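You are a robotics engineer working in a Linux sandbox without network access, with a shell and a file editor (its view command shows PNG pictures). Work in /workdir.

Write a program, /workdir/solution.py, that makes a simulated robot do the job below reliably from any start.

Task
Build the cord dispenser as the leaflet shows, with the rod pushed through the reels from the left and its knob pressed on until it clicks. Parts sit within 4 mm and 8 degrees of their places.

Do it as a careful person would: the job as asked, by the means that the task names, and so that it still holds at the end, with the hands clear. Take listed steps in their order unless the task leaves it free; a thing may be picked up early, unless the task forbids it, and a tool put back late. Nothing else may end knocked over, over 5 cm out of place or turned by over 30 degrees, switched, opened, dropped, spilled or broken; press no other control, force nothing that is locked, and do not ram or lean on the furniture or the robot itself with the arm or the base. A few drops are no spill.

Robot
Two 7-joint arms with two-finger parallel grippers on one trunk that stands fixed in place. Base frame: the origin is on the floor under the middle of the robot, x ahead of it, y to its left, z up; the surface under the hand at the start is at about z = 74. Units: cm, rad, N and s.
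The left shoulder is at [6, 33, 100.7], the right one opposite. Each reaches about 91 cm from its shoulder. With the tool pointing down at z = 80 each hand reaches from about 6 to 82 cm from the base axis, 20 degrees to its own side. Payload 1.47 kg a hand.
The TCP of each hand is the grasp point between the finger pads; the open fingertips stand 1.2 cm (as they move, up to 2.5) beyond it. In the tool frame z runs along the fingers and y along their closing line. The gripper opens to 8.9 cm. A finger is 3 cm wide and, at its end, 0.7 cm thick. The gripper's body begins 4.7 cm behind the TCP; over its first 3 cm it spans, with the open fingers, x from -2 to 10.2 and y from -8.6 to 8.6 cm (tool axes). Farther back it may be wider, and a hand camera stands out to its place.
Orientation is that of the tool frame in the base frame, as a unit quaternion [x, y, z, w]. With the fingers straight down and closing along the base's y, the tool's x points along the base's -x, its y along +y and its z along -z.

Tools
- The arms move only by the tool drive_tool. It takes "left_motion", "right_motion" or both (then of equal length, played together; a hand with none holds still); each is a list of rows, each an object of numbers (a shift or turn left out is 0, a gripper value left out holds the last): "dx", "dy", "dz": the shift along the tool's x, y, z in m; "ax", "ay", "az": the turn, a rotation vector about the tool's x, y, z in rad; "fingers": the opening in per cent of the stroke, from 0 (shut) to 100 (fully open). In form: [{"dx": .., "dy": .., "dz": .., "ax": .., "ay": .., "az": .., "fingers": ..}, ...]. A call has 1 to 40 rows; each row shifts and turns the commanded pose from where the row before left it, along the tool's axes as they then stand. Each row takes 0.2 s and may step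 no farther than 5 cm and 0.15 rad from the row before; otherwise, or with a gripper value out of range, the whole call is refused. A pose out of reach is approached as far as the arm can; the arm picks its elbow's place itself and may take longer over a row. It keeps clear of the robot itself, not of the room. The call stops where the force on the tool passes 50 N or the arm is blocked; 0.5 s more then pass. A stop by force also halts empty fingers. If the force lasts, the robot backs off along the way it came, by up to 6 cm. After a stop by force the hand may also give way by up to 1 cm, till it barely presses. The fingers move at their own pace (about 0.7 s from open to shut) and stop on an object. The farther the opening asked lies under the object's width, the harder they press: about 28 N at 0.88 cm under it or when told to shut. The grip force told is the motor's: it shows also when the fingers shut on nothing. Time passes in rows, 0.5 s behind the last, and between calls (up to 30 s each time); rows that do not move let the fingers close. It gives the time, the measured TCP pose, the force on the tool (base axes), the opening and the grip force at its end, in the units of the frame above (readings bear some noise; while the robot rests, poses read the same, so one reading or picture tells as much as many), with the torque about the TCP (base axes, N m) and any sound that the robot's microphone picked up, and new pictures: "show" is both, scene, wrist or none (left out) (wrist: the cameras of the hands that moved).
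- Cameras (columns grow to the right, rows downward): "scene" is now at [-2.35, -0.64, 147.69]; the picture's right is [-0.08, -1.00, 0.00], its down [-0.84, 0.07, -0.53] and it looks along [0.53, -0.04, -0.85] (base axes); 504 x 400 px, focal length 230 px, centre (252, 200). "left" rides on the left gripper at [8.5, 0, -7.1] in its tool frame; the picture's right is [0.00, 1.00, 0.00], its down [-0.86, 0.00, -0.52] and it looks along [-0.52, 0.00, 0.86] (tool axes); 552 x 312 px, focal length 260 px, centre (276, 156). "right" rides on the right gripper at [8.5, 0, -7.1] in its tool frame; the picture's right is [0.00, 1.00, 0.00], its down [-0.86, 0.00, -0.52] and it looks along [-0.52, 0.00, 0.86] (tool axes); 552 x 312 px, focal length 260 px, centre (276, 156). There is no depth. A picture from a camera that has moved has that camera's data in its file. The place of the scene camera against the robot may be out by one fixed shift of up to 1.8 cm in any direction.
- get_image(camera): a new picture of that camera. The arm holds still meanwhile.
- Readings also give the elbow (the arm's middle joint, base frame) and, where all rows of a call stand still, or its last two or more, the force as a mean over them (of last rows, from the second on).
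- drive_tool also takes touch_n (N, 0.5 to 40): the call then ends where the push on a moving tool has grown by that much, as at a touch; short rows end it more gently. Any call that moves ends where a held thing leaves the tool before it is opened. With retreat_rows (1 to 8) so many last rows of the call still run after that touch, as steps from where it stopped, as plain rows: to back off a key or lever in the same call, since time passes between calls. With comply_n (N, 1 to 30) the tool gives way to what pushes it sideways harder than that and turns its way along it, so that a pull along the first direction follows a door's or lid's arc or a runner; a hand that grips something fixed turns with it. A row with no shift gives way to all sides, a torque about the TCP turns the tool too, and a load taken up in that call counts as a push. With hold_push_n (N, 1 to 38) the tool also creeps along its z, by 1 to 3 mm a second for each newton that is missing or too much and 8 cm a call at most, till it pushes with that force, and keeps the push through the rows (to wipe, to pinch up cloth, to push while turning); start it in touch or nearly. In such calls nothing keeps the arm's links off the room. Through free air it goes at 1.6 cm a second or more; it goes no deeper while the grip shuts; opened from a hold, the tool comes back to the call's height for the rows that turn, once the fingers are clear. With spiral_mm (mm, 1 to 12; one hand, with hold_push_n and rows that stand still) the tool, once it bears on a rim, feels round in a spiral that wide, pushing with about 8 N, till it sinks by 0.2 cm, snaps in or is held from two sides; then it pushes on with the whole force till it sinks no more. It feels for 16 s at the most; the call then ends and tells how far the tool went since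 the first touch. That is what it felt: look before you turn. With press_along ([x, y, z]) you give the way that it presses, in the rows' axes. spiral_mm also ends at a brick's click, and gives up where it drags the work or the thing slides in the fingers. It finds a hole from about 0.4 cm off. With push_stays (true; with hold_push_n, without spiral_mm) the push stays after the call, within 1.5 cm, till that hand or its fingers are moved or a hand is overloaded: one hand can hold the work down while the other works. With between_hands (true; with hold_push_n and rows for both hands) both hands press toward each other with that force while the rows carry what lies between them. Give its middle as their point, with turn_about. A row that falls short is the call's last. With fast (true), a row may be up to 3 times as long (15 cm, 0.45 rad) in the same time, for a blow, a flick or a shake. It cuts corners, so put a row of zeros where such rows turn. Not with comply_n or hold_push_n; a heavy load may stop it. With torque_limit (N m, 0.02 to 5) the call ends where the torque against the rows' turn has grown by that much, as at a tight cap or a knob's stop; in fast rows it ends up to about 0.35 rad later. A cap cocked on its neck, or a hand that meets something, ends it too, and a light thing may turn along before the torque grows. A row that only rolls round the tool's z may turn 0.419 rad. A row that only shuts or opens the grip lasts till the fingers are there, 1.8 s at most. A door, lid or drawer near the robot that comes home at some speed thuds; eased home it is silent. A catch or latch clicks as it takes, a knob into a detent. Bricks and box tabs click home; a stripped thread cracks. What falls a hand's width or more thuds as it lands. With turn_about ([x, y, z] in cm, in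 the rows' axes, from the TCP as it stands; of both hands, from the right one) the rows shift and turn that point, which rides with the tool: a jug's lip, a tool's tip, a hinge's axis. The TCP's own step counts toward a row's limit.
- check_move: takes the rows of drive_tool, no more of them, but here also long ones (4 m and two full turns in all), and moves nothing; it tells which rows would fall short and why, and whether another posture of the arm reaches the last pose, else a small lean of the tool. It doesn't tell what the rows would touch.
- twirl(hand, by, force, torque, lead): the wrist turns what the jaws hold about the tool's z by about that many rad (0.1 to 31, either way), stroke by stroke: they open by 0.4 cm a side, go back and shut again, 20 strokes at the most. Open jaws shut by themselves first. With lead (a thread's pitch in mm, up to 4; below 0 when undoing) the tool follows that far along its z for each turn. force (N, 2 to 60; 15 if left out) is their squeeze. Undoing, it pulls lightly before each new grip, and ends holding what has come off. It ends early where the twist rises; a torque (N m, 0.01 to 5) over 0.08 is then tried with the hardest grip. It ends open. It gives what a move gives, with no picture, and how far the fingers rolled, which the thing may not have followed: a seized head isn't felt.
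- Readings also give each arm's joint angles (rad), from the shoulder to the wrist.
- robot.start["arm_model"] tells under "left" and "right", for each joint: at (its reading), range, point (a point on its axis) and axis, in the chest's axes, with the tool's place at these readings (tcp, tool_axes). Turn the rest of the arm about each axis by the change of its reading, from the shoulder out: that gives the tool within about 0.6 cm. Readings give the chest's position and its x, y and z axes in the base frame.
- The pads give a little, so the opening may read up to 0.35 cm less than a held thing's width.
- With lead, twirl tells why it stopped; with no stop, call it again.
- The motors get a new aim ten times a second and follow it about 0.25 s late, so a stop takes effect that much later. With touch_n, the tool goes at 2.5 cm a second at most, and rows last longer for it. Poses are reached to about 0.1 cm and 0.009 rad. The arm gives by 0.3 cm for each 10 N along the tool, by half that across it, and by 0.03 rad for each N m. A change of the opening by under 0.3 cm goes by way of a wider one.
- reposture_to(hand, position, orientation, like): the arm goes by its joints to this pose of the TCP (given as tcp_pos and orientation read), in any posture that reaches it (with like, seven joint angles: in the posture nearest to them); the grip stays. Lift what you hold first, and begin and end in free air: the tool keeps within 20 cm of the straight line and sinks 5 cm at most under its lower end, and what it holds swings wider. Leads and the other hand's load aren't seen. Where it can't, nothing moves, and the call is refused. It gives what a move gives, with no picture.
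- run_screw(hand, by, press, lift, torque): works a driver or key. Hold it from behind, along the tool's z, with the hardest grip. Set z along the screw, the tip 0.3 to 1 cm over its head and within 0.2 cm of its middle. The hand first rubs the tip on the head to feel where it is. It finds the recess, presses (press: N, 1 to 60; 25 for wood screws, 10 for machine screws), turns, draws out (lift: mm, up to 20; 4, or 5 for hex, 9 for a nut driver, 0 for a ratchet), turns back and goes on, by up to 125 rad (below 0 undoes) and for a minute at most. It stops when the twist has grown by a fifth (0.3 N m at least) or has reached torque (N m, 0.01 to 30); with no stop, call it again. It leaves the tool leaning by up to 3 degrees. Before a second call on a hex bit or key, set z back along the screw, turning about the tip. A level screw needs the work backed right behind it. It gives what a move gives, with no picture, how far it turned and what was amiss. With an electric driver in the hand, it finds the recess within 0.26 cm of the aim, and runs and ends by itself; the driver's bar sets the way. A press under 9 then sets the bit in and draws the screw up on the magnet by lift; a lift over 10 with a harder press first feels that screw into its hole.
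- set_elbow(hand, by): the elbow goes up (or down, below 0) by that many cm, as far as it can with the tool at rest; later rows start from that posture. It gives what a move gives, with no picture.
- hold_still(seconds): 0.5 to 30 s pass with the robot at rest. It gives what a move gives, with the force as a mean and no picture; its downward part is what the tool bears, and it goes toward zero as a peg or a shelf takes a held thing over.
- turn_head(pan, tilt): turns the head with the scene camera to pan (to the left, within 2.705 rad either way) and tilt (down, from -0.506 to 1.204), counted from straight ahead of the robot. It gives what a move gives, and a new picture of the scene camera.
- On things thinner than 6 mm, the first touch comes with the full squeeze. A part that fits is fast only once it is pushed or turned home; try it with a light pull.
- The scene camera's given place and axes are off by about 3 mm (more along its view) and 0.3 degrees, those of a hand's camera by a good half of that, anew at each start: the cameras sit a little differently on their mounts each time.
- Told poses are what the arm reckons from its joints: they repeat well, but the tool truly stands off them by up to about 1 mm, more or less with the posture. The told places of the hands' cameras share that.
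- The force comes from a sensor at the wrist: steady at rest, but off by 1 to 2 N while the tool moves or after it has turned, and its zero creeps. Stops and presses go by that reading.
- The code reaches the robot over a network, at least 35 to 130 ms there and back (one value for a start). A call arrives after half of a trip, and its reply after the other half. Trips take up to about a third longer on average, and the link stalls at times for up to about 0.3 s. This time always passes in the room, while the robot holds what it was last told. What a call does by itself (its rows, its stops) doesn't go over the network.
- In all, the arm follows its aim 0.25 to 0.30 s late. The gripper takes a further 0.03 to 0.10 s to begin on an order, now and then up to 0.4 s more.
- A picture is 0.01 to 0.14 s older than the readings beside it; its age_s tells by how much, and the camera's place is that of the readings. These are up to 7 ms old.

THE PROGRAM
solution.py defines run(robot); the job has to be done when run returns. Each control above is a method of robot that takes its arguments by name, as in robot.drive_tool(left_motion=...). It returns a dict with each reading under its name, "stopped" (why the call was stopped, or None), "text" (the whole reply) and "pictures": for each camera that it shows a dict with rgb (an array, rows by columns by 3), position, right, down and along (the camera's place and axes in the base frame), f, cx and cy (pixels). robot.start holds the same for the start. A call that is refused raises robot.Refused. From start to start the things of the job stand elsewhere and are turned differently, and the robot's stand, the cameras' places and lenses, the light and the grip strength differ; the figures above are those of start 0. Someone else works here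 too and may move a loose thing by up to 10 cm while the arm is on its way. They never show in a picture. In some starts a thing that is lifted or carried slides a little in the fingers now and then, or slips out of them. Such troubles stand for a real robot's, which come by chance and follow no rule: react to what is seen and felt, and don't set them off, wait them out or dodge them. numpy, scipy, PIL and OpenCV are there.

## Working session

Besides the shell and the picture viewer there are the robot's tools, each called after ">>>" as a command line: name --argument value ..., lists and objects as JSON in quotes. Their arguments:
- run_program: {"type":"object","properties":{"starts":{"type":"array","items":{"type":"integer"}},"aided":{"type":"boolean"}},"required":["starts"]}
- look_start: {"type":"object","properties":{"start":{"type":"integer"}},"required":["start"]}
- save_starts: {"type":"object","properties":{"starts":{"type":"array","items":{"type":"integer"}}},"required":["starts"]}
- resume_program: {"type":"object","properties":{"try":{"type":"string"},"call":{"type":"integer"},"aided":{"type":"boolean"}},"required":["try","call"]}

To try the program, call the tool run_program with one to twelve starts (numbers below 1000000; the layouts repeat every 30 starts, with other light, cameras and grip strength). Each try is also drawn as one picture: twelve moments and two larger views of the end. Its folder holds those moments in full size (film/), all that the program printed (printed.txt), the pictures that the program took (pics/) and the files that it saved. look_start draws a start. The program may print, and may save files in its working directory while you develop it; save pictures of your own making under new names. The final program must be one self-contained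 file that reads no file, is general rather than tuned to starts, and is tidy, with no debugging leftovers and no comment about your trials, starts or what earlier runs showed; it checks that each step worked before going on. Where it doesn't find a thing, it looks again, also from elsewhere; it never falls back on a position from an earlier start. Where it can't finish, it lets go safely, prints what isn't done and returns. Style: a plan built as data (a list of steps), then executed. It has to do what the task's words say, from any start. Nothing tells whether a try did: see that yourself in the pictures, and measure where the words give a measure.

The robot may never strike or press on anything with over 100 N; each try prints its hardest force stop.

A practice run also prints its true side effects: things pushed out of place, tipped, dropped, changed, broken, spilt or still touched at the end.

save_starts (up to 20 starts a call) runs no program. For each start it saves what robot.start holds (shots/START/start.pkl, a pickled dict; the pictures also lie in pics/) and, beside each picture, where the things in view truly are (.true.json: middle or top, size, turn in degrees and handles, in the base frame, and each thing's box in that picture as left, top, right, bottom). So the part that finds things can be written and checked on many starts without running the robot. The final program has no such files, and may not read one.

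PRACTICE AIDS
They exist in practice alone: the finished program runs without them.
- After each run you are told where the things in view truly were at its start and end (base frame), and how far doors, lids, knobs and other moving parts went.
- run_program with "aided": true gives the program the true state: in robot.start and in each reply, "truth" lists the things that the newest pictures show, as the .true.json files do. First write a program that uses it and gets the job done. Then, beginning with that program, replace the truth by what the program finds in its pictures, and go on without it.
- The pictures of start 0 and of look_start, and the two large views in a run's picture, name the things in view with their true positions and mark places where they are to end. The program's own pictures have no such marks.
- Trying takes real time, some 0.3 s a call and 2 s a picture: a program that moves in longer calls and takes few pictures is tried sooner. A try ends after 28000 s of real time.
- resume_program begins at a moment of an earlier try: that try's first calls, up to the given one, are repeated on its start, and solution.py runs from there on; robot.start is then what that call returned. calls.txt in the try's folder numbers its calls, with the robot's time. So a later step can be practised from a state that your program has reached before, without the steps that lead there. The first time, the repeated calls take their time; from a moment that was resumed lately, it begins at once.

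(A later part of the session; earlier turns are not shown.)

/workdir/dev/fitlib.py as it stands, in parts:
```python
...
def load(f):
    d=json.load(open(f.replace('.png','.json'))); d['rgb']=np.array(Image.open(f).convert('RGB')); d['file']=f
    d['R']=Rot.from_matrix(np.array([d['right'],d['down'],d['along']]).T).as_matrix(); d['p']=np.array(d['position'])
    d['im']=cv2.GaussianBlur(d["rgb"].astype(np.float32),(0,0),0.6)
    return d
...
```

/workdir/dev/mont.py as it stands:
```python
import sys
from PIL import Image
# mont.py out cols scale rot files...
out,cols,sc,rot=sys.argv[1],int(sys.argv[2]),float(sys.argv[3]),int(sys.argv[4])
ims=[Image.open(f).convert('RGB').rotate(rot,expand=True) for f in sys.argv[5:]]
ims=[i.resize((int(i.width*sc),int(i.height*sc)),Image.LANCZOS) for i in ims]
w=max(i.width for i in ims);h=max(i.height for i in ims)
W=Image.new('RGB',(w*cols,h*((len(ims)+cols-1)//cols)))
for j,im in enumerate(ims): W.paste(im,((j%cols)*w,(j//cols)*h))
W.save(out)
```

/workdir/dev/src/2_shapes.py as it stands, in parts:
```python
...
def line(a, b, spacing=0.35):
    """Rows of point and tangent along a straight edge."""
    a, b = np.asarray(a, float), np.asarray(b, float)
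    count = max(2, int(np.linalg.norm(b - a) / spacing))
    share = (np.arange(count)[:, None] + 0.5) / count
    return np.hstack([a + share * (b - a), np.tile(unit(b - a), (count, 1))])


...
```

>>> run_program --starts '[3,8,16,20,22,27]' --aided true

```text
start 3: the program ran to its end; ended at 12 s after 7 calls; force stops 0; side effects: none; picture: runs/008_start3/film.png
truly, at the start (base frame, cm): dispenser base middle [44.2, -3.2, 77.1], turned -92.0 degrees; divider middle [39.1, 23.6, 76.6], turned -88.0 degrees; divider middle [39.3, 16.6, 76.6], turned -88.0 degrees; red cord reel middle [39.4, -28.5, 75.5], turned 61.0 degrees; yellow cord reel middle [57.9, -18.4, 75.5], turned 24.0 degrees; blue cord reel middle [36.1, -18.0, 75.5], turned 56.0 degrees; reel rod middle [45.1, 21.4, 76.7], turned 2.0 degrees; cord comb middle [30.6, 20.3, 75.5], turned -95.0 degrees; rod knob middle [50.1, -20.1, 75.1], turned -11.0 degrees; parts rest middle [41.4, 20.1, 75.4], turned -88.0 degrees; yellow sample case middle [45.0, -37.5, 74.8], turned -6.0 degrees; leaflet middle [75.9, 6.9, 87.3], turned -87.0 degrees; green sample case middle [57.0, -44.5, 74.8], turned 5.0 degrees; brown mailer left inner wall middle [43.7, -48.6, 74.1], turned to 0.0 degrees (shut 90.0, open 0.0); brown mailer left wall top middle [43.7, -52.0, 74.1], turned to 0.0 degrees (shut 90.0, open 0.0)
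truly, at the end (base frame, cm): dispenser base middle [44.2, -3.2, 77.1], turned -92.0 degrees; divider middle [39.1, 23.6, 76.6], turned -88.0 degrees; divider middle [39.3, 16.6, 76.6], turned -88.0 degrees; red cord reel middle [39.4, -28.5, 75.5], turned 61.0 degrees; yellow cord reel middle [57.9, -18.4, 75.5], turned 24.0 degrees; blue cord reel middle [36.1, -18.0, 75.5], turned 56.0 degrees; reel rod middle [45.1, 21.4, 76.7], turned 2.0 degrees; cord comb middle [30.6, 20.3, 75.5], turned -95.0 degrees; rod knob middle [50.1, -20.1, 75.1], turned -11.0 degrees; yellow sample case middle [45.0, -37.5, 74.8], turned -6.0 degrees; parts rest middle [41.4, 20.1, 75.4], turned -88.0 degrees; brown mailer left inner wall middle [43.7, -48.6, 74.1], turned to 0.0 degrees (shut 90.0, open 0.0); brown mailer left wall top middle [43.7, -52.0, 74.1], turned to 0.0 degrees (shut 90.0, open 0.0); green sample case middle [57.0, -44.5, 74.8], turned 5.0 degrees; brown mailer left front ear middle [35.3, -56.6, 74.1], turned to -0.0 degrees (shut 90.0, open 0.0); brown mailer left outer wall middle [43.7, -55.5, 74.1], turned to -0.0 degrees (shut 90.0, open 0.0)
truly, parts that move: brown mailer left inner wall turns from 90 (shut) to 0 (open) degrees: 0 at the start, 0 to 0 on the way, 0 at the end; brown mailer left wall top turns from 90 (shut) to 0 (open) degrees: 0 at the start, 0 to 0 on the way, 0 at the end; brown mailer left outer wall turns from 90 (shut) to 0 (open) degrees: -0 at the start, -0 to -0 on the way, -0 at the end; brown mailer left front ear turns from 90 (shut) to 0 (open) degrees: -0 at the start, -0 to -0 on the way, -0 at the end
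left err [ 0.02 -0.09 -0.04] [-0.31 -0.2   0.27] None [ 0.99  0.41 -0.87  1.53  0.36  1.89 -3.06] [17.39, 22.98, 126.3] 1.6
right err [-0.01  0.   -0.02] [ 0.03 -0.09 -0.11] None [ 0.79  0.31 -0.67  1.59  0.24  1.85 -3.05] [17.31, -26.18, 127.4] 3.2
left err [-0.01  0.03 -0.06] [0.   0.19 0.  ] None [ 0.75  0.76 -0.65  1.08  0.66  2.41 -2.87] [25.1, 19.59, 119.1] 4.9
left err [-0.07 -0.05  0.02] [-0.23  0.    0.11] None [ 0.86 -0.81 -0.68  2.52 -0.49  1.34 -2.67] [-3.51, 49.09, 123.89] 7.4
right err [-0.02  0.04 -0.06] [0.   0.   0.23] None [ 0.68 -0.72 -0.56  2.53 -0.37  1.28 -2.78] [-4.7, -45.31, 125.6] 9.0

start 8: the program ran to its end; ended at 12 s after 7 calls; force stops 0; side effects: none; picture: runs/008_start8/film.png
truly, at the start (base frame, cm): dispenser base middle [66.7, 2.7, 77.1], turned -92.0 degrees; divider middle [56.7, 28.3, 76.6], turned -111.0 degrees; divider middle [54.2, 21.7, 76.6], turned -111.0 degrees; red cord reel middle [53.8, -33.5, 75.5], turned 142.0 degrees; yellow cord reel middle [75.6, -15.2, 75.5], turned -18.0 degrees; blue cord reel middle [66.8, -23.9, 75.5], turned 29.0 degrees; reel rod middle [61.5, 23.9, 76.7], turned -21.0 degrees; cord comb middle [49.7, -13.1, 75.5], turned -169.0 degrees; rod knob middle [57.2, -19.2, 75.1], turned -114.0 degrees; yellow sample case middle [60.0, -42.5, 74.8], turned -6.0 degrees; parts rest middle [57.6, 24.2, 75.4], turned -111.0 degrees; brown mailer left inner wall middle [58.7, -53.6, 74.1], turned to 0.0 degrees (shut 90.0, open 0.0); green sample case middle [72.0, -49.5, 74.8], turned 5.0 degrees; brown mailer left wall top middle [58.7, -57.0, 74.1], turned to 0.0 degrees (shut 90.0, open 0.0)
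truly, at the end (base frame, cm): dispenser base middle [66.7, 2.7, 77.1], turned -92.0 degrees; divider middle [56.7, 28.3, 76.6], turned -111.0 degrees; divider middle [54.2, 21.7, 76.6], turned -111.0 degrees; red cord reel middle [53.8, -33.5, 75.5], turned 142.0 degrees; yellow cord reel middle [75.6, -15.2, 75.5], turned -18.0 degrees; blue cord reel middle [66.8, -23.9, 75.5], turned 29.0 degrees; reel rod middle [61.5, 23.9, 76.7], turned -21.0 degrees; cord comb middle [49.7, -13.1, 75.5], turned -169.0 degrees; rod knob middle [57.2, -19.2, 75.1], turned -114.0 degrees; parts rest middle [57.6, 24.2, 75.4], turned -111.0 degrees; yellow sample case middle [60.0, -42.5, 74.8], turned -6.0 degrees; brown mailer left inner wall middle [58.7, -53.6, 74.1], turned to 0.0 degrees (shut 90.0, open 0.0); brown mailer left front ear middle [50.3, -61.6, 74.1], turned to -0.0 degrees (shut 90.0, open 0.0); brown mailer left wall top middle [58.7, -57.0, 74.1], turned to 0.0 degrees (shut 90.0, open 0.0); brown mailer left outer wall middle [58.7, -60.5, 74.1], turned to -0.0 degrees (shut 90.0, open 0.0)
truly, parts that move: brown mailer left inner wall turns from 90 (shut) to 0 (open) degrees: 0 at the start, 0 to 0 on the way, 0 at the end; brown mailer left wall top turns from 90 (shut) to 0 (open) degrees: 0 at the start, 0 to 0 on the way, 0 at the end; brown mailer left front ear turns from 90 (shut) to 0 (open) degrees: -0 at the start, -0 to -0 on the way, -0 at the end; brown mailer left outer wall turns from 90 (shut) to 0 (open) degrees: -0 at the start, -0 to -0 on the way, -0 at the end
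left err [-0.01 -0.02 -0.04] [0.3  0.02 0.2 ] None [ 0.58  0.3  -0.35  1.54  0.23  1.84 -2.92] [18.28, 27.1, 127.2] 1.6
right err [ 0.01  0.02 -0.05] [-0.08  0.02 -0.14] None [ 0.8   0.31 -0.69  1.59  0.25  1.85 -3.06] [17.4, -26.09, 127.3] 3.2
left err [ 0.   -0.05  0.06] [-0.05 -0.07  0.1 ] None [ 0.52  0.68 -0.23  1.11  0.5   2.32 -2.72] [25.98, 22.99, 120.41] 4.9
left err [-0.04 -0.06 -0.04] [-0.23  0.23  0.23] None [ 0.46 -0.65 -0.38  2.54 -0.25  1.24 -2.91] [-5.58, 41.0, 126.9] 7.3
right err [-0.04  0.06 -0.06] [-0.23 -0.11  0.  ] None [ 0.69 -0.73 -0.56  2.53 -0.38  1.28 -2.77] [-4.82, -45.61, 125.39] 8.9

start 16: the program ran to its end; ended at 12 s after 7 calls; force stops 0; side effects: none; picture: runs/008_start16/film.png
truly, at the start (base frame, cm): dispenser base middle [46.4, -3.3, 77.1], turned 101.0 degrees; divider middle [39.7, 29.1, 76.6], turned -76.0 degrees; divider middle [41.5, 22.3, 76.6], turned -76.0 degrees; red cord reel middle [41.2, -23.6, 75.5], turned -73.0 degrees; yellow cord reel middle [49.7, -17.6, 75.5], turned -85.0 degrees; blue cord reel middle [39.7, -32.6, 75.5], turned 132.0 degrees; reel rod middle [46.1, 28.3, 76.7], turned 14.0 degrees; cord comb middle [30.1, -3.3, 75.5], turned -39.0 degrees; rod knob middle [47.8, -25.3, 75.1], turned 104.0 degrees; parts rest middle [42.8, 26.2, 75.4], turned -76.0 degrees; leaflet middle [65.1, -10.1, 87.3], turned -89.0 degrees; yellow sample case middle [40.0, -42.5, 74.8], turned -6.0 degrees
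truly, at the end (base frame, cm): dispenser base middle [46.4, -3.3, 77.1], turned 101.0 degrees; divider middle [39.7, 29.1, 76.6], turned -76.0 degrees; divider middle [41.5, 22.3, 76.6], turned -76.0 degrees; red cord reel middle [41.2, -23.6, 75.5], turned -73.0 degrees; yellow cord reel middle [49.7, -17.6, 75.5], turned -85.0 degrees; blue cord reel middle [39.7, -32.6, 75.5], turned 132.0 degrees; reel rod middle [46.1, 28.3, 76.7], turned 14.0 degrees; cord comb middle [30.1, -3.3, 75.5], turned -39.0 degrees; rod knob middle [47.8, -25.3, 75.1], turned 104.0 degrees; yellow sample case middle [40.0, -42.5, 74.8], turned -6.0 degrees; parts rest middle [42.8, 26.2, 75.4], turned -76.0 degrees; brown mailer left inner wall middle [38.7, -53.6, 74.1], turned to 0.0 degrees (shut 90.0, open 0.0); green sample case middle [52.0, -49.5, 74.8], turned 5.0 degrees; brown mailer left wall top middle [38.7, -57.0, 74.1], turned to 0.0 degrees (shut 90.0, open 0.0); brown mailer left outer wall middle [38.7, -60.5, 74.1], turned to -0.0 degrees (shut 90.0, open 0.0); brown mailer left front ear middle [30.3, -61.6, 74.1], turned to -0.0 degrees (shut 90.0, open 0.0)
truly, parts that move: brown mailer left inner wall turns from 90 (shut) to 0 (open) degrees: 0 at the start, 0 to 0 on the way, 0 at the end; brown mailer left wall top turns from 90 (shut) to 0 (open) degrees: 0 at the start, 0 to 0 on the way, 0 at the end; brown mailer left outer wall turns from 90 (shut) to 0 (open) degrees: -0 at the start, -0 to -0 on the way, -0 at the end; brown mailer left front ear turns from 90 (shut) to 0 (open) degrees: -0 at the start, -0 to -0 on the way, -0 at the end
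left err [-0.01 -0.02  0.01] [-0.25 -0.09  0.05] None [ 0.58  0.3  -0.34  1.54  0.22  1.84 -2.92] [18.29, 27.1, 127.2] 1.6
right err [-0.02  0.04 -0.05] [0.11 0.16 0.03] None [ 0.78  0.31 -0.67  1.58  0.24  1.86 -3.05] [17.52, -26.21, 127.3] 3.3
left err [-0.06 -0.02 -0.02] [-0.26 -0.32 -0.01] None [ 0.52  0.67 -0.22  1.11  0.5   2.31 -2.72] [25.9, 22.99, 120.52] 5.0
left err [-0.01 -0.07 -0.01] [ 0.   -0.11  0.11] None [ 0.45 -0.66 -0.38  2.54 -0.24  1.23 -2.91] [-5.79, 40.88, 126.92] 7.5
right err [-0.06  0.   -0.03] [0.23 0.11 0.11] None [ 0.68 -0.72 -0.55  2.53 -0.38  1.28 -2.78] [-4.8, -45.31, 125.61] 9.2

start 20: the program ran to its end; ended at 12 s after 7 calls; force stops 0; side effects: none; picture: runs/008_start20/film.png
truly, at the start (base frame, cm): dispenser base middle [52.7, 6.5, 77.1], turned 82.0 degrees; divider middle [39.6, 39.0, 76.6], turned -87.0 degrees; divider middle [40.0, 32.0, 76.6], turned -87.0 degrees; red cord reel middle [35.7, -17.9, 75.5], turned 104.0 degrees; yellow cord reel middle [57.0, -9.4, 75.5], turned -90.0 degrees; blue cord reel middle [34.7, -8.0, 75.5], turned 177.0 degrees; reel rod middle [45.7, 36.9, 76.7], turned 3.0 degrees; cord comb middle [38.7, 17.5, 75.5], turned -72.0 degrees; rod knob middle [46.2, -13.0, 75.1], turned 122.0 degrees; parts rest middle [42.0, 35.6, 75.4], turned -87.0 degrees; yellow sample case middle [45.0, -32.5, 74.8], turned -6.0 degrees; leaflet middle [74.3, -2.2, 87.3], turned -87.0 degrees; green sample case middle [57.0, -39.5, 74.8], turned 5.0 degrees; brown mailer left inner wall middle [43.7, -43.6, 74.1], turned to 0.0 degrees (shut 90.0, open 0.0); brown mailer left wall top middle [43.7, -47.0, 74.1], turned to 0.0 degrees (shut 90.0, open 0.0)
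truly, at the end (base frame, cm): dispenser base middle [52.7, 6.5, 77.1], turned 82.0 degrees; divider middle [39.6, 39.0, 76.6], turned -87.0 degrees; divider middle [40.0, 32.0, 76.6], turned -87.0 degrees; red cord reel middle [35.7, -17.9, 75.5], turned 104.0 degrees; yellow cord reel middle [57.0, -9.4, 75.5], turned -90.0 degrees; blue cord reel middle [34.7, -8.0, 75.5], turned 177.0 degrees; reel rod middle [45.7, 36.9, 76.7], turned 3.0 degrees; cord comb middle [38.7, 17.5, 75.5], turned -72.0 degrees; rod knob middle [46.2, -13.0, 75.1], turned 122.0 degrees; parts rest middle [42.0, 35.6, 75.4], turned -87.0 degrees; yellow sample case middle [45.0, -32.5, 74.8], turned -6.0 degrees; brown mailer left inner wall middle [43.7, -43.6, 74.1], turned to 0.0 degrees (shut 90.0, open 0.0); brown mailer left wall top middle [43.7, -47.0, 74.1], turned to 0.0 degrees (shut 90.0, open 0.0); brown mailer left front ear middle [35.2, -51.6, 74.1], turned to -0.0 degrees (shut 90.0, open 0.0); brown mailer left outer wall middle [43.7, -50.5, 74.1], turned to -0.0 degrees (shut 90.0, open 0.0); green sample case middle [57.0, -39.5, 74.8], turned 5.0 degrees
truly, parts that move: brown mailer left inner wall turns from 90 (shut) to 0 (open) degrees: 0 at the start, 0 to 0 on the way, 0 at the end; brown mailer left wall top turns from 90 (shut) to 0 (open) degrees: 0 at the start, 0 to 0 on the way, 0 at the end; brown mailer left outer wall turns from 90 (shut) to 0 (open) degrees: -0 at the start, -0 to -0 on the way, -0 at the end; brown mailer left front ear turns from 90 (shut) to 0 (open) degrees: -0 at the start, -0 to -0 on the way, -0 at the end; brown mailer left back ear turns from 90 (shut) to 0 (open) degrees: 0 at the start, 0 to 0 on the way, 0 at the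 end
left err [-0.06 -0.03 -0.01] [ 0.08 -0.09  0.14] None [ 0.98  0.4  -0.86  1.53  0.36  1.89 -3.05] [17.5, 23.1, 126.32] 1.9
right err [-0.01  0.03 -0.04] [-0.3  -0.09 -0.2 ] None [ 0.73  0.3  -0.61  1.59  0.23  1.85 -3.04] [17.39, -26.72, 127.49] 3.5
left err [-0.03  0.02 -0.01] [-0.1  -0.07 -0.05] None [ 0.77  0.76 -0.69  1.08  0.67  2.42 -2.88] [25.01, 19.19, 119.0] 5.1
left err [-0.09 -0.09  0.03] [-0.11  0.   -0.11] None [ 0.86 -0.81 -0.68  2.52 -0.48  1.34 -2.67] [-3.6, 49.09, 123.77] 7.5
right err [-0.01  0.06 -0.02] [-0.34  0.   -0.11] None [ 0.65 -0.71 -0.53  2.53 -0.35  1.27 -2.81] [-4.89, -44.7, 125.8] 9.1

start 22: the program ran to its end; ended at 12 s after 7 calls; force stops 0; side effects: none; picture: runs/008_start22/film.png
truly, at the start (base frame, cm): dispenser base middle [46.9, 3.9, 77.1], turned -94.0 degrees; divider middle [49.2, 26.6, 76.6], turned -88.0 degrees; divider middle [49.4, 19.6, 76.6], turned -88.0 degrees; red cord reel middle [39.0, -27.6, 75.5], turned -111.0 degrees; yellow cord reel middle [65.2, -17.5, 75.5], turned -78.0 degrees; blue cord reel middle [33.5, -4.4, 75.5], turned -100.0 degrees; reel rod middle [55.3, 24.4, 76.7], turned 2.0 degrees; cord comb middle [36.0, 26.7, 75.5], turned -155.0 degrees; rod knob middle [57.0, -33.3, 75.1], turned 48.0 degrees; parts rest middle [51.6, 23.1, 75.4], turned -88.0 degrees; leaflet middle [72.9, 11.6, 87.3], turned -103.0 degrees; yellow sample case middle [45.0, -42.5, 74.8], turned -6.0 degrees
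truly, at the end (base frame, cm): dispenser base middle [46.9, 3.9, 77.1], turned -94.0 degrees; divider middle [49.2, 26.6, 76.6], turned -88.0 degrees; divider middle [49.4, 19.6, 76.6], turned -88.0 degrees; red cord reel middle [39.0, -27.6, 75.5], turned -111.0 degrees; yellow cord reel middle [65.2, -17.5, 75.5], turned -78.0 degrees; blue cord reel middle [33.5, -4.4, 75.5], turned -100.0 degrees; reel rod middle [55.3, 24.4, 76.7], turned 2.0 degrees; cord comb middle [36.0, 26.7, 75.5], turned -155.0 degrees; rod knob middle [57.0, -33.3, 75.1], turned 48.0 degrees; yellow sample case middle [45.0, -42.5, 74.8], turned -6.0 degrees; parts rest middle [51.6, 23.1, 75.4], turned -88.0 degrees; brown mailer left inner wall middle [43.7, -53.6, 74.1], turned to 0.0 degrees (shut 90.0, open 0.0); brown mailer left wall top middle [43.7, -57.0, 74.1], turned to 0.0 degrees (shut 90.0, open 0.0); green sample case middle [57.0, -49.5, 74.8], turned 5.0 degrees; brown mailer left outer wall middle [43.7, -60.5, 74.1], turned to -0.0 degrees (shut 90.0, open 0.0); brown mailer left front ear middle [35.3, -61.6, 74.1], turned to -0.0 degrees (shut 90.0, open 0.0)
truly, parts that move: brown mailer left inner wall turns from 90 (shut) to 0 (open) degrees: 0 at the start, 0 to 0 on the way, 0 at the end; brown mailer left wall top turns from 90 (shut) to 0 (open) degrees: 0 at the start, 0 to 0 on the way, 0 at the end; brown mailer left outer wall turns from 90 (shut) to 0 (open) degrees: -0 at the start, -0 to -0 on the way, -0 at the end; brown mailer left front ear turns from 90 (shut) to 0 (open) degrees: -0 at the start, -0 to -0 on the way, -0 at the end
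left err [ 0.01 -0.01 -0.06] [-0.14  0.02  0.08] None [ 0.58  0.31 -0.35  1.54  0.22  1.84 -2.92] [18.3, 27.11, 127.11] 1.6
right err [-0.02 -0.02 -0.1 ] [ 0.   -0.09  0.  ] None [ 0.78  0.31 -0.66  1.59  0.24  1.85 -3.05] [17.41, -26.29, 127.4] 3.3
left err [ 0.02 -0.02 -0.06] [0.05 0.03 0.16] None [ 0.52  0.68 -0.22  1.11  0.5   2.32 -2.72] [25.99, 23.01, 120.29] 5.0
left err [-0.05 -0.06 -0.01] [-0.23  0.11  0.11] None [ 0.46 -0.65 -0.38  2.54 -0.25  1.24 -2.91] [-5.72, 40.98, 126.9] 7.6
right err [-0.01  0.03 -0.04] [ 0.11 -0.23  0.11] None [ 0.67 -0.72 -0.55  2.53 -0.37  1.27 -2.78] [-4.9, -45.23, 125.61] 9.2

start 27: the program ran to its end; ended at 12 s after 7 calls; force stops 0; side effects: none; picture: runs/008_start27/film.png
truly, at the start (base frame, cm): dispenser base middle [44.6, 1.3, 77.1], turned -93.0 degrees; divider middle [39.5, 34.8, 76.6], turned -97.0 degrees; divider middle [38.6, 27.9, 76.6], turned -97.0 degrees; red cord reel middle [32.0, -24.6, 75.5], turned 41.0 degrees; yellow cord reel middle [53.1, -15.6, 75.5], turned 103.0 degrees; blue cord reel middle [42.4, -16.1, 75.5], turned 71.0 degrees; reel rod middle [45.2, 31.7, 76.7], turned -7.0 degrees; cord comb middle [28.9, 6.0, 75.5], turned 75.0 degrees; rod knob middle [53.3, -26.3, 75.1], turned -169.0 degrees; parts rest middle [41.3, 31.1, 75.4], turned -97.0 degrees; leaflet middle [64.6, 13.3, 87.3], turned -96.0 degrees; yellow sample case middle [40.0, -37.5, 74.8], turned -6.0 degrees; green sample case middle [52.0, -44.5, 74.8], turned 5.0 degrees
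truly, at the end (base frame, cm): dispenser base middle [44.6, 1.3, 77.1], turned -93.0 degrees; divider middle [39.5, 34.8, 76.6], turned -97.0 degrees; divider middle [38.6, 27.9, 76.6], turned -97.0 degrees; red cord reel middle [32.0, -24.6, 75.5], turned 41.0 degrees; yellow cord reel middle [53.1, -15.6, 75.5], turned 103.0 degrees; blue cord reel middle [42.4, -16.1, 75.5], turned 71.0 degrees; reel rod middle [45.2, 31.7, 76.7], turned -7.0 degrees; cord comb middle [28.9, 6.0, 75.5], turned 75.0 degrees; rod knob middle [53.3, -26.3, 75.1], turned -169.0 degrees; yellow sample case middle [40.0, -37.5, 74.8], turned -6.0 degrees; parts rest middle [41.3, 31.1, 75.4], turned -97.0 degrees; brown mailer left inner wall middle [38.7, -48.6, 74.1], turned to 0.0 degrees (shut 90.0, open 0.0); green sample case middle [52.0, -44.5, 74.8], turned 5.0 degrees; brown mailer left wall top middle [38.7, -52.0, 74.1], turned to 0.0 degrees (shut 90.0, open 0.0); brown mailer left outer wall middle [38.7, -55.5, 74.1], turned to -0.0 degrees (shut 90.0, open 0.0); brown mailer left front ear middle [30.2, -56.6, 74.1], turned to -0.0 degrees (shut 90.0, open 0.0)
truly, parts that move: brown mailer left inner wall turns from 90 (shut) to 0 (open) degrees: 0 at the start, 0 to 0 on the way, 0 at the end; brown mailer left wall top turns from 90 (shut) to 0 (open) degrees: 0 at the start, 0 to 0 on the way, 0 at the end; brown mailer left outer wall turns from 90 (shut) to 0 (open) degrees: -0 at the start, -0 to -0 on the way, -0 at the end; brown mailer left front ear turns from 90 (shut) to 0 (open) degrees: -0 at the start, -0 to -0 on the way, -0 at the end
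left err [-0.01  0.    0.  ] [-0.22 -0.2  -0.06] None [ 0.6   0.3  -0.37  1.54  0.22  1.84 -2.92] [18.2, 27.0, 127.19] 1.6
right err [-0.04  0.05 -0.05] [-0.11 -0.09 -0.03] None [ 0.55  0.27 -0.39  1.59  0.18  1.84 -2.99] [17.6, -28.1, 127.71] 3.2
left err [-0.04 -0.03 -0.01] [-0.2  -0.07 -0.11] None [ 0.53  0.68 -0.24  1.11  0.51  2.32 -2.72] [25.9, 22.79, 120.4] 4.8
left err [-0.04 -0.01 -0.04] [-0.11  0.11 -0.11] None [ 0.49 -0.66 -0.41  2.54 -0.26  1.24 -2.89] [-5.62, 41.61, 126.7] 7.2
right err [0.02 0.03 0.  ] [-0.11  0.23  0.23] None [ 0.45 -0.65 -0.38  2.53 -0.24  1.24 -2.91] [-5.61, -40.8, 126.98] 8.7
```

```bash
cd /workdir && ls runs/008_start3/pics; python dev/mont.py /tmp/m.png 3 1 0 runs/008_start{3,8,16,20,22,27}/pics/007_scene.png; python dev/mont.py /tmp/m2.png 3 1 0 runs/008_start{3,8,16,27}/pics/00{1_left,2_right,3_left}.png
```

```text
000_left.json
000_left.png
000_right.json
000_right.png
000_scene.json
000_scene.png
001_left.json
001_left.png
002_right.json
002_right.png
003_left.json
003_left.png
007_scene.json
007_scene.png
008_scene.json
008_scene.png
```

View /tmp/m.png

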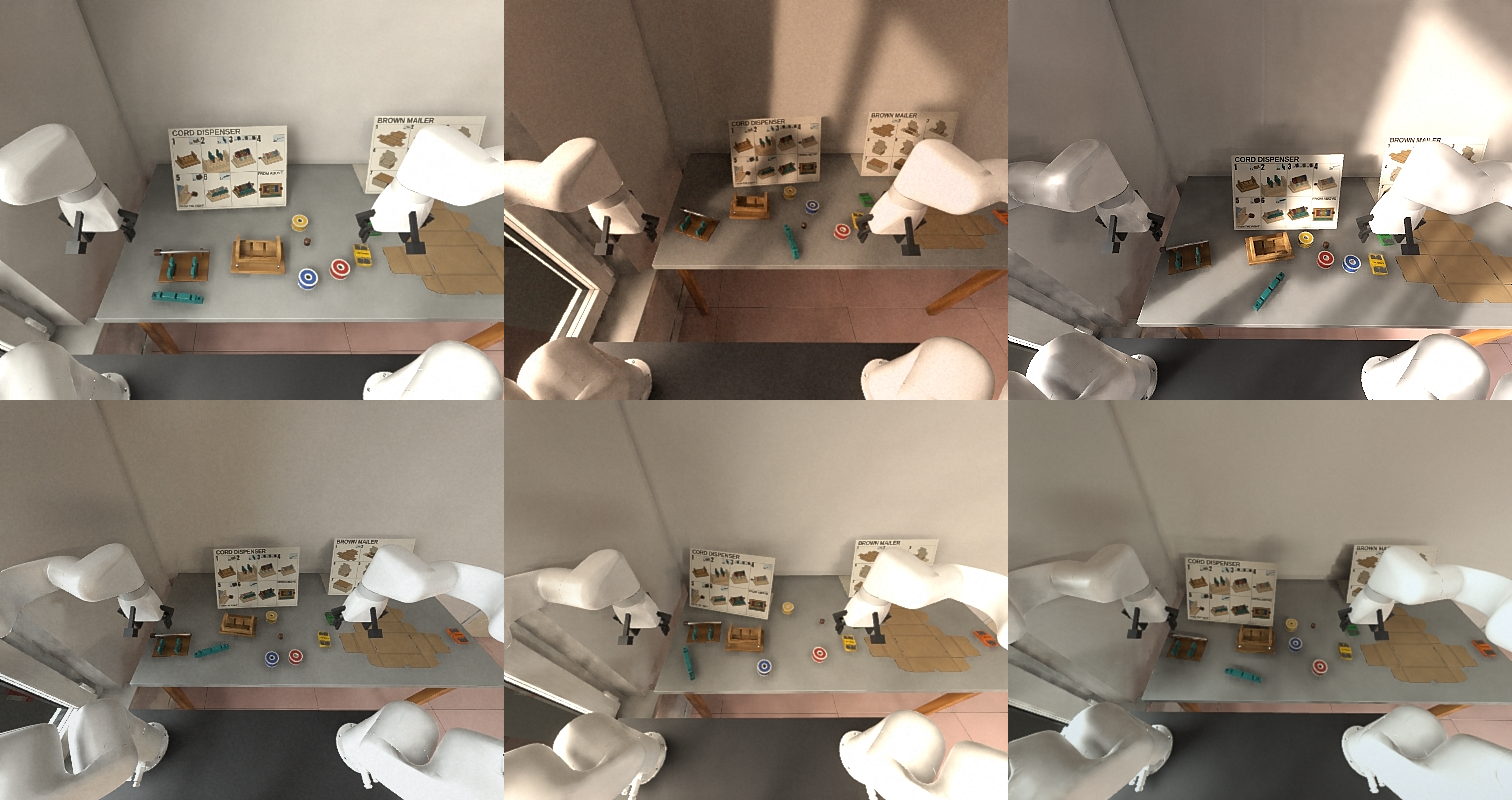

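View /tmp/m2.png

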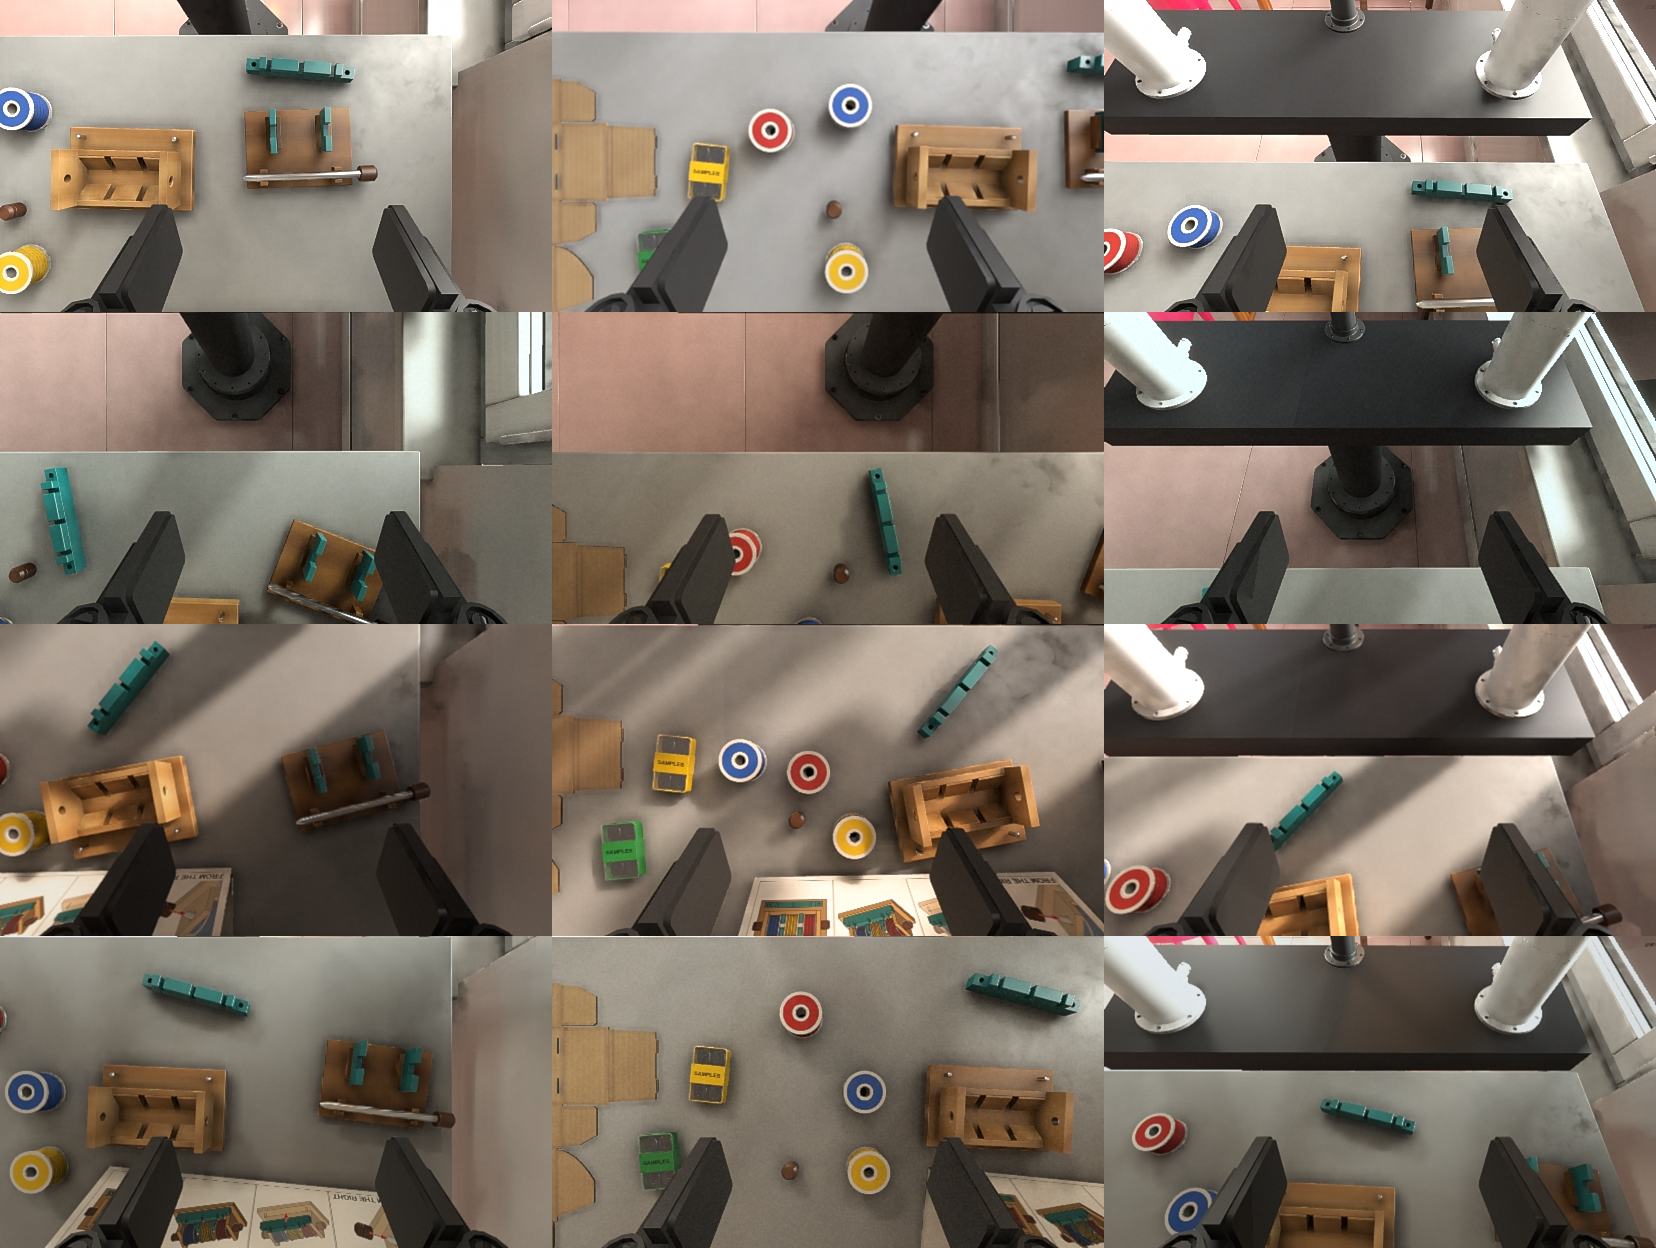

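```bash
cd /workdir && python dev/mont.py /tmp/m.png 3 1 0 runs/008_start{3,8,16,20,22,27}/pics/008_scene.png; grep -h -i -E "block|stopp" runs/00[3-6]*/printed.txt runs/00[3-6]*/calls.txt | cut -c1-400 | head; cat runs/008_start3/pics/008_scene.json
```

```text
left go [44.2   4.09 86.29] err [-0.95 -1.8   0.47] 9.46 stopped in row 6 (left hand): the arm was blocked; the commanded pose is now the measured one F [-0.6, -0.3, 0.8] open 8.88 [-0.56, 1.332, 1.723, 2.037, -1.292, 1.588, -3.049] t 14.0
left go [44.19  9.63 85.91] err [-1.22 -7.32  0.72] 25.55 stopped in row 2 (left hand): the arm was blocked; the commanded pose is now the measured one F [-0.6, -0.3, 0.9] open 8.88 [-0.567, 1.408, 1.756, 2.058, -1.344, 1.63, -3.054] t 15.2
left go [45.4  -1.86 87.14] err [-2.53  3.01 -0.46] 49.91 stopped in row 2 (left hand): the arm was blocked; the commanded pose is now the measured one F [-0.2, -0.3, 0.7] open 8.88 [-0.527, 1.405, 1.752, 2.032, -1.347, 1.632, -3.042] t 16.9
left go [40.14 21.39 86.54] err [  2.27 -17.45   0.19] 35.04 stopped in row 2 (left hand): the arm was blocked (upper arm on something outside); the commanded pose is now the measured one F [-0.3, -0.4, 0.5] open 8.88 [-0.478, 1.869, 2.014, 2.105, -1.625, 2.065, -3.007] t 22.0
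left go [39.6  20.1  86.54] err [  2.45 -15.82   0.17] 78.09 stopped in row 2 (left hand): the arm was blocked (upper arm on something outside); the commanded pose is now the measured one F [-0.4, -0.4, 0.8] open 8.88 [-0.473, 1.908, 2.039, 2.124, -1.644, 2.1, -2.957] t 23.8
left go [45.03 20.1  86.04] err [ -2.83 -14.72   0.71] 77.29 stopped in row 3 (left hand): the arm was blocked (upper arm on something outside); the commanded pose is now the measured one F [-0.3, -0.6, 0.5] open 8.88 [-0.497, 1.855, 2.014, 2.094, -1.574, 2.086, -2.864] t 24.9
left go [34.23 20.3  83.54] err [  7.43 -15.     3.09] 75.46 stopped in row 2 (left hand): the arm was blocked (upper arm on something outside); the commanded pose is now the measured one F [-0.1, -0.4, 0.9] open 8.88 [-0.499, 1.852, 2.007, 2.091, -1.552, 2.08, -2.829] t 25.8
left go [29.83 20.3  84.33] err [ 11.08 -15.15   2.15] 69.92 stopped in row 2 (left hand): the arm was blocked (upper arm on something outside); the commanded pose is now the measured one F [-0.1, -0.5, 0.7] open 8.88 [-0.476, 1.899, 2.033, 2.11, -1.578, 2.126, -2.793] t 27.5
left go [30.06 20.85 84.33] err [ 10.28 -15.4    1.97] 23.33 stopped in row 2 (left hand): the arm was blocked (upper arm on something outside); the commanded pose is now the measured one F [0.0, -0.3, 0.9] open 8.88 [-0.471, 1.944, 2.054, 2.136, -1.599, 2.162, -2.766] t 29.2
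left go [ 40.  30. 100.] err [  0.16 -23.88 -13.21] 66.71 stopped in row 2 (left hand): the arm was blocked (upper arm on something outside); the commanded pose is now the measured one F [-0.3, -0.5, 0.7] open 8.88 [-0.475, 1.963, 2.08, 2.152, -1.597, 2.194, -2.723] t 31.0
{"position": [-4.62, 8.69, 151.47], "right": [0.8414, -0.5404, 0.0], "down": [-0.305, -0.4748, -0.8255], "along": [0.4462, 0.6946, -0.5643], "f": 262.0, "cx": 252.0, "cy": 200.0, "age_s": 0.1}
```

View /tmp/m.png

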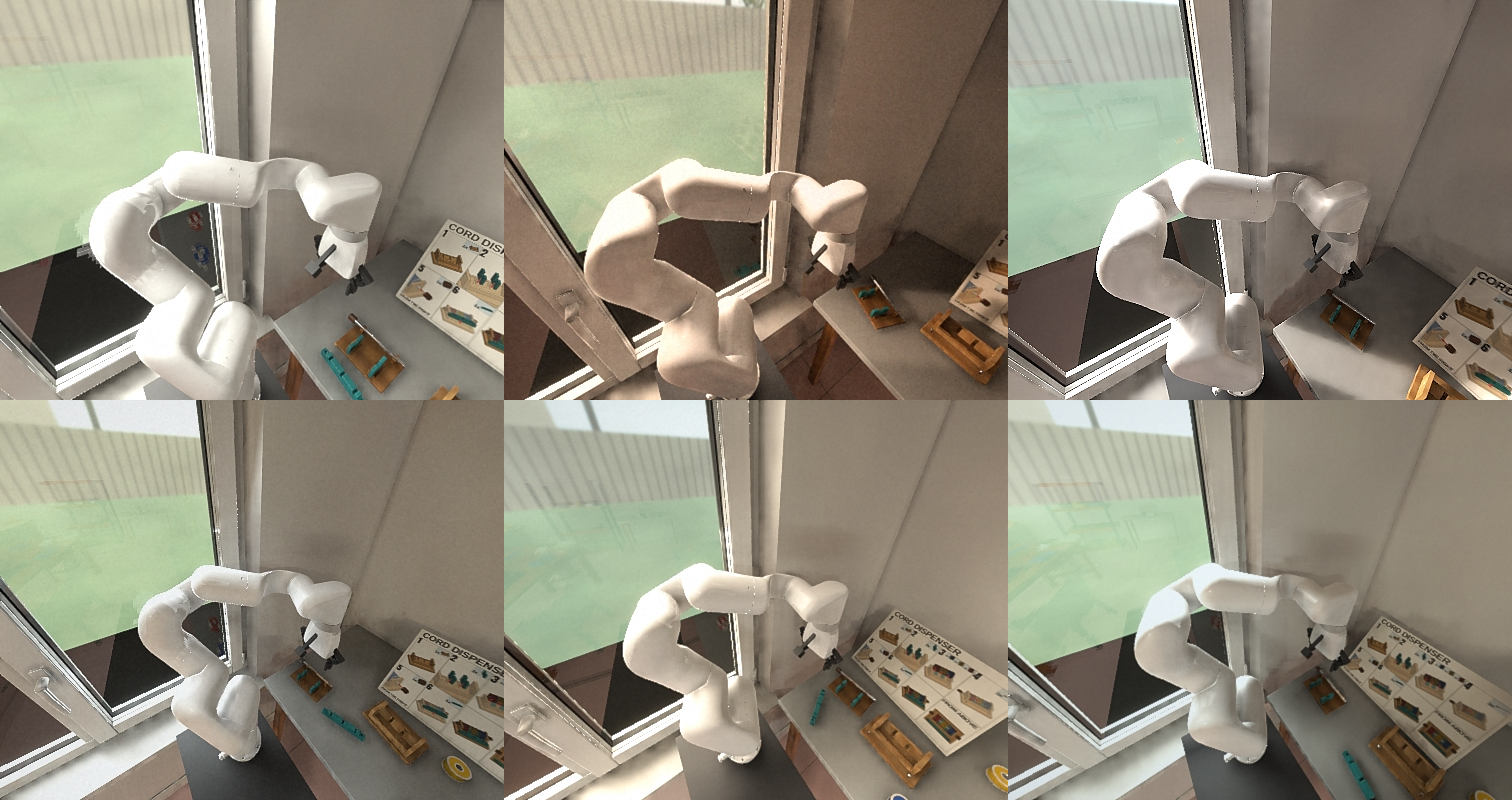

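```bash
cd /workdir && cat > /tmp/w.py <<'EOF'
import json,numpy as np,cv2
# rectify pictures onto assumed wall plane and onto the table plane
def cam(f):
    j=json.load(open(f.replace('.png','.json'))); return np.array(j['position']),np.array([j['right'],j['down'],j['along']]),j['f'],j['cx'],j['cy']
def warp(f,P):
    e,R,fo,cx,cy=cam(f); L=(P-e)@R.T; z=np.maximum(L[...,2],1e-3)
    return cv2.remap(cv2.imread(f),(L[...,0]/z*fo+cx-.5).astype('f4'),(L[...,1]/z*fo+cy-.5).astype('f4'),cv2.INTER_LINEAR)
rows=[]
for s in (8,3):
    d=f'runs/008_start{s}/pics/'
    xs,ys=np.meshgrid(np.arange(120,-10,-.25),np.arange(80,-10,-.25),indexing='ij')
    P=np.dstack([xs,ys,xs*0+74])
    ims=[warp(d+n,P) for n in ('008_scene.png','007_scene.png','001_left.png','000_left.png')]
    for im in ims:
        for y in range(0,80,10): cv2.line(im,(int((80-y)*4),0),(int((80-y)*4),8),(0,0,255)); cv2.putText(im,str(y),(int((80-y)*4),20),0,.35,(0,0,255))
        for x in range(0,120,10): cv2.putText(im,str(x),(0,int((120-x)*4)),0,.35,(0,0,255))
    rows.append(np.hstack(ims))
    print([cam(d+n)[0] for n in ('008_scene.png','007_scene.png','001_left.png','000_left.png')])
cv2.imwrite('/tmp/m.png',np.vstack(rows))
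EOF
python /tmp/w.py
```

```text
[array([ -4.62,   8.69, 151.46]), array([-8.9000e-01,  1.0000e-02,  1.4948e+02]), array([ 42.18,  16.91, 111.36]), array([ 34.13,  17.59, 113.54])]
[array([ -4.62,   8.69, 151.47]), array([-8.800e-01, -1.000e-02,  1.495e+02]), array([ 42.39,  17.08, 111.36]), array([ 38.07,  22.7 , 105.86])]
```

View /tmp/m.png

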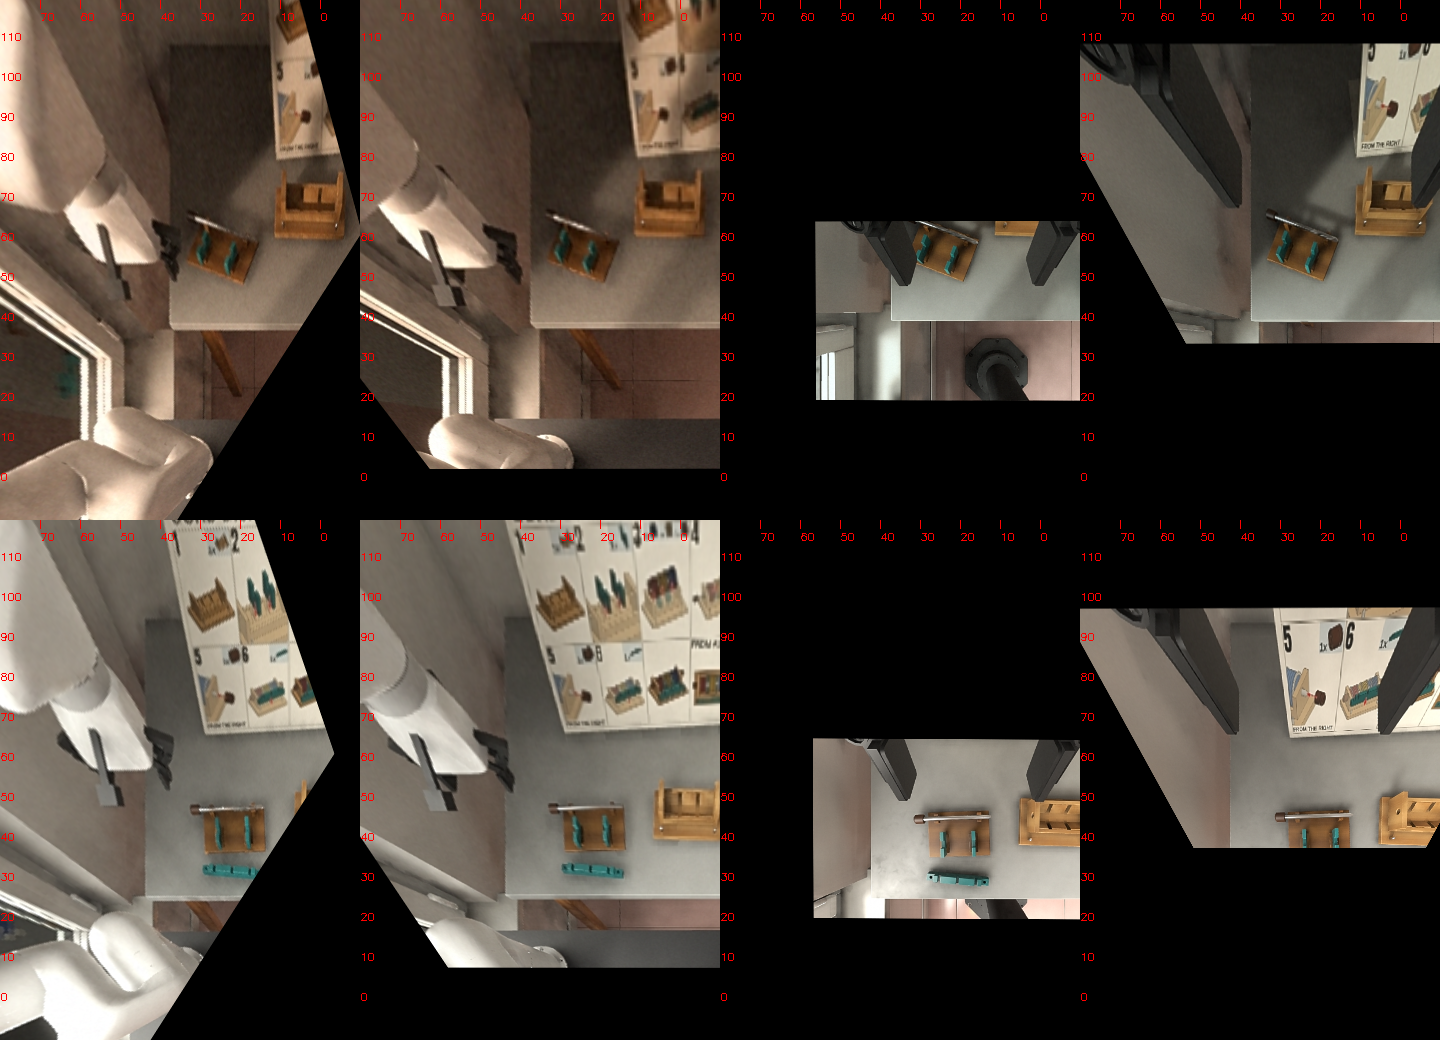

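```bash
cd /workdir && python - <<'EOF'
from PIL import Image, ImageOps
d='runs/008_start8/pics/'
a=Image.open(d+'008_scene.png').crop((200,0,504,400)).resize((912,1200),Image.LANCZOS)
b=Image.open(d+'001_left.png').crop((300,0,552,312)).resize((756,936),Image.LANCZOS)
W=Image.new('RGB',(1668,1200)); W.paste(a.point(lambda v:255*(v/255)**.6),(0,0)); W.paste(b.point(lambda v:255*(v/255)**.6),(912,0)); W.save('/tmp/m.png')
EOF
```

```text
(no output)
```

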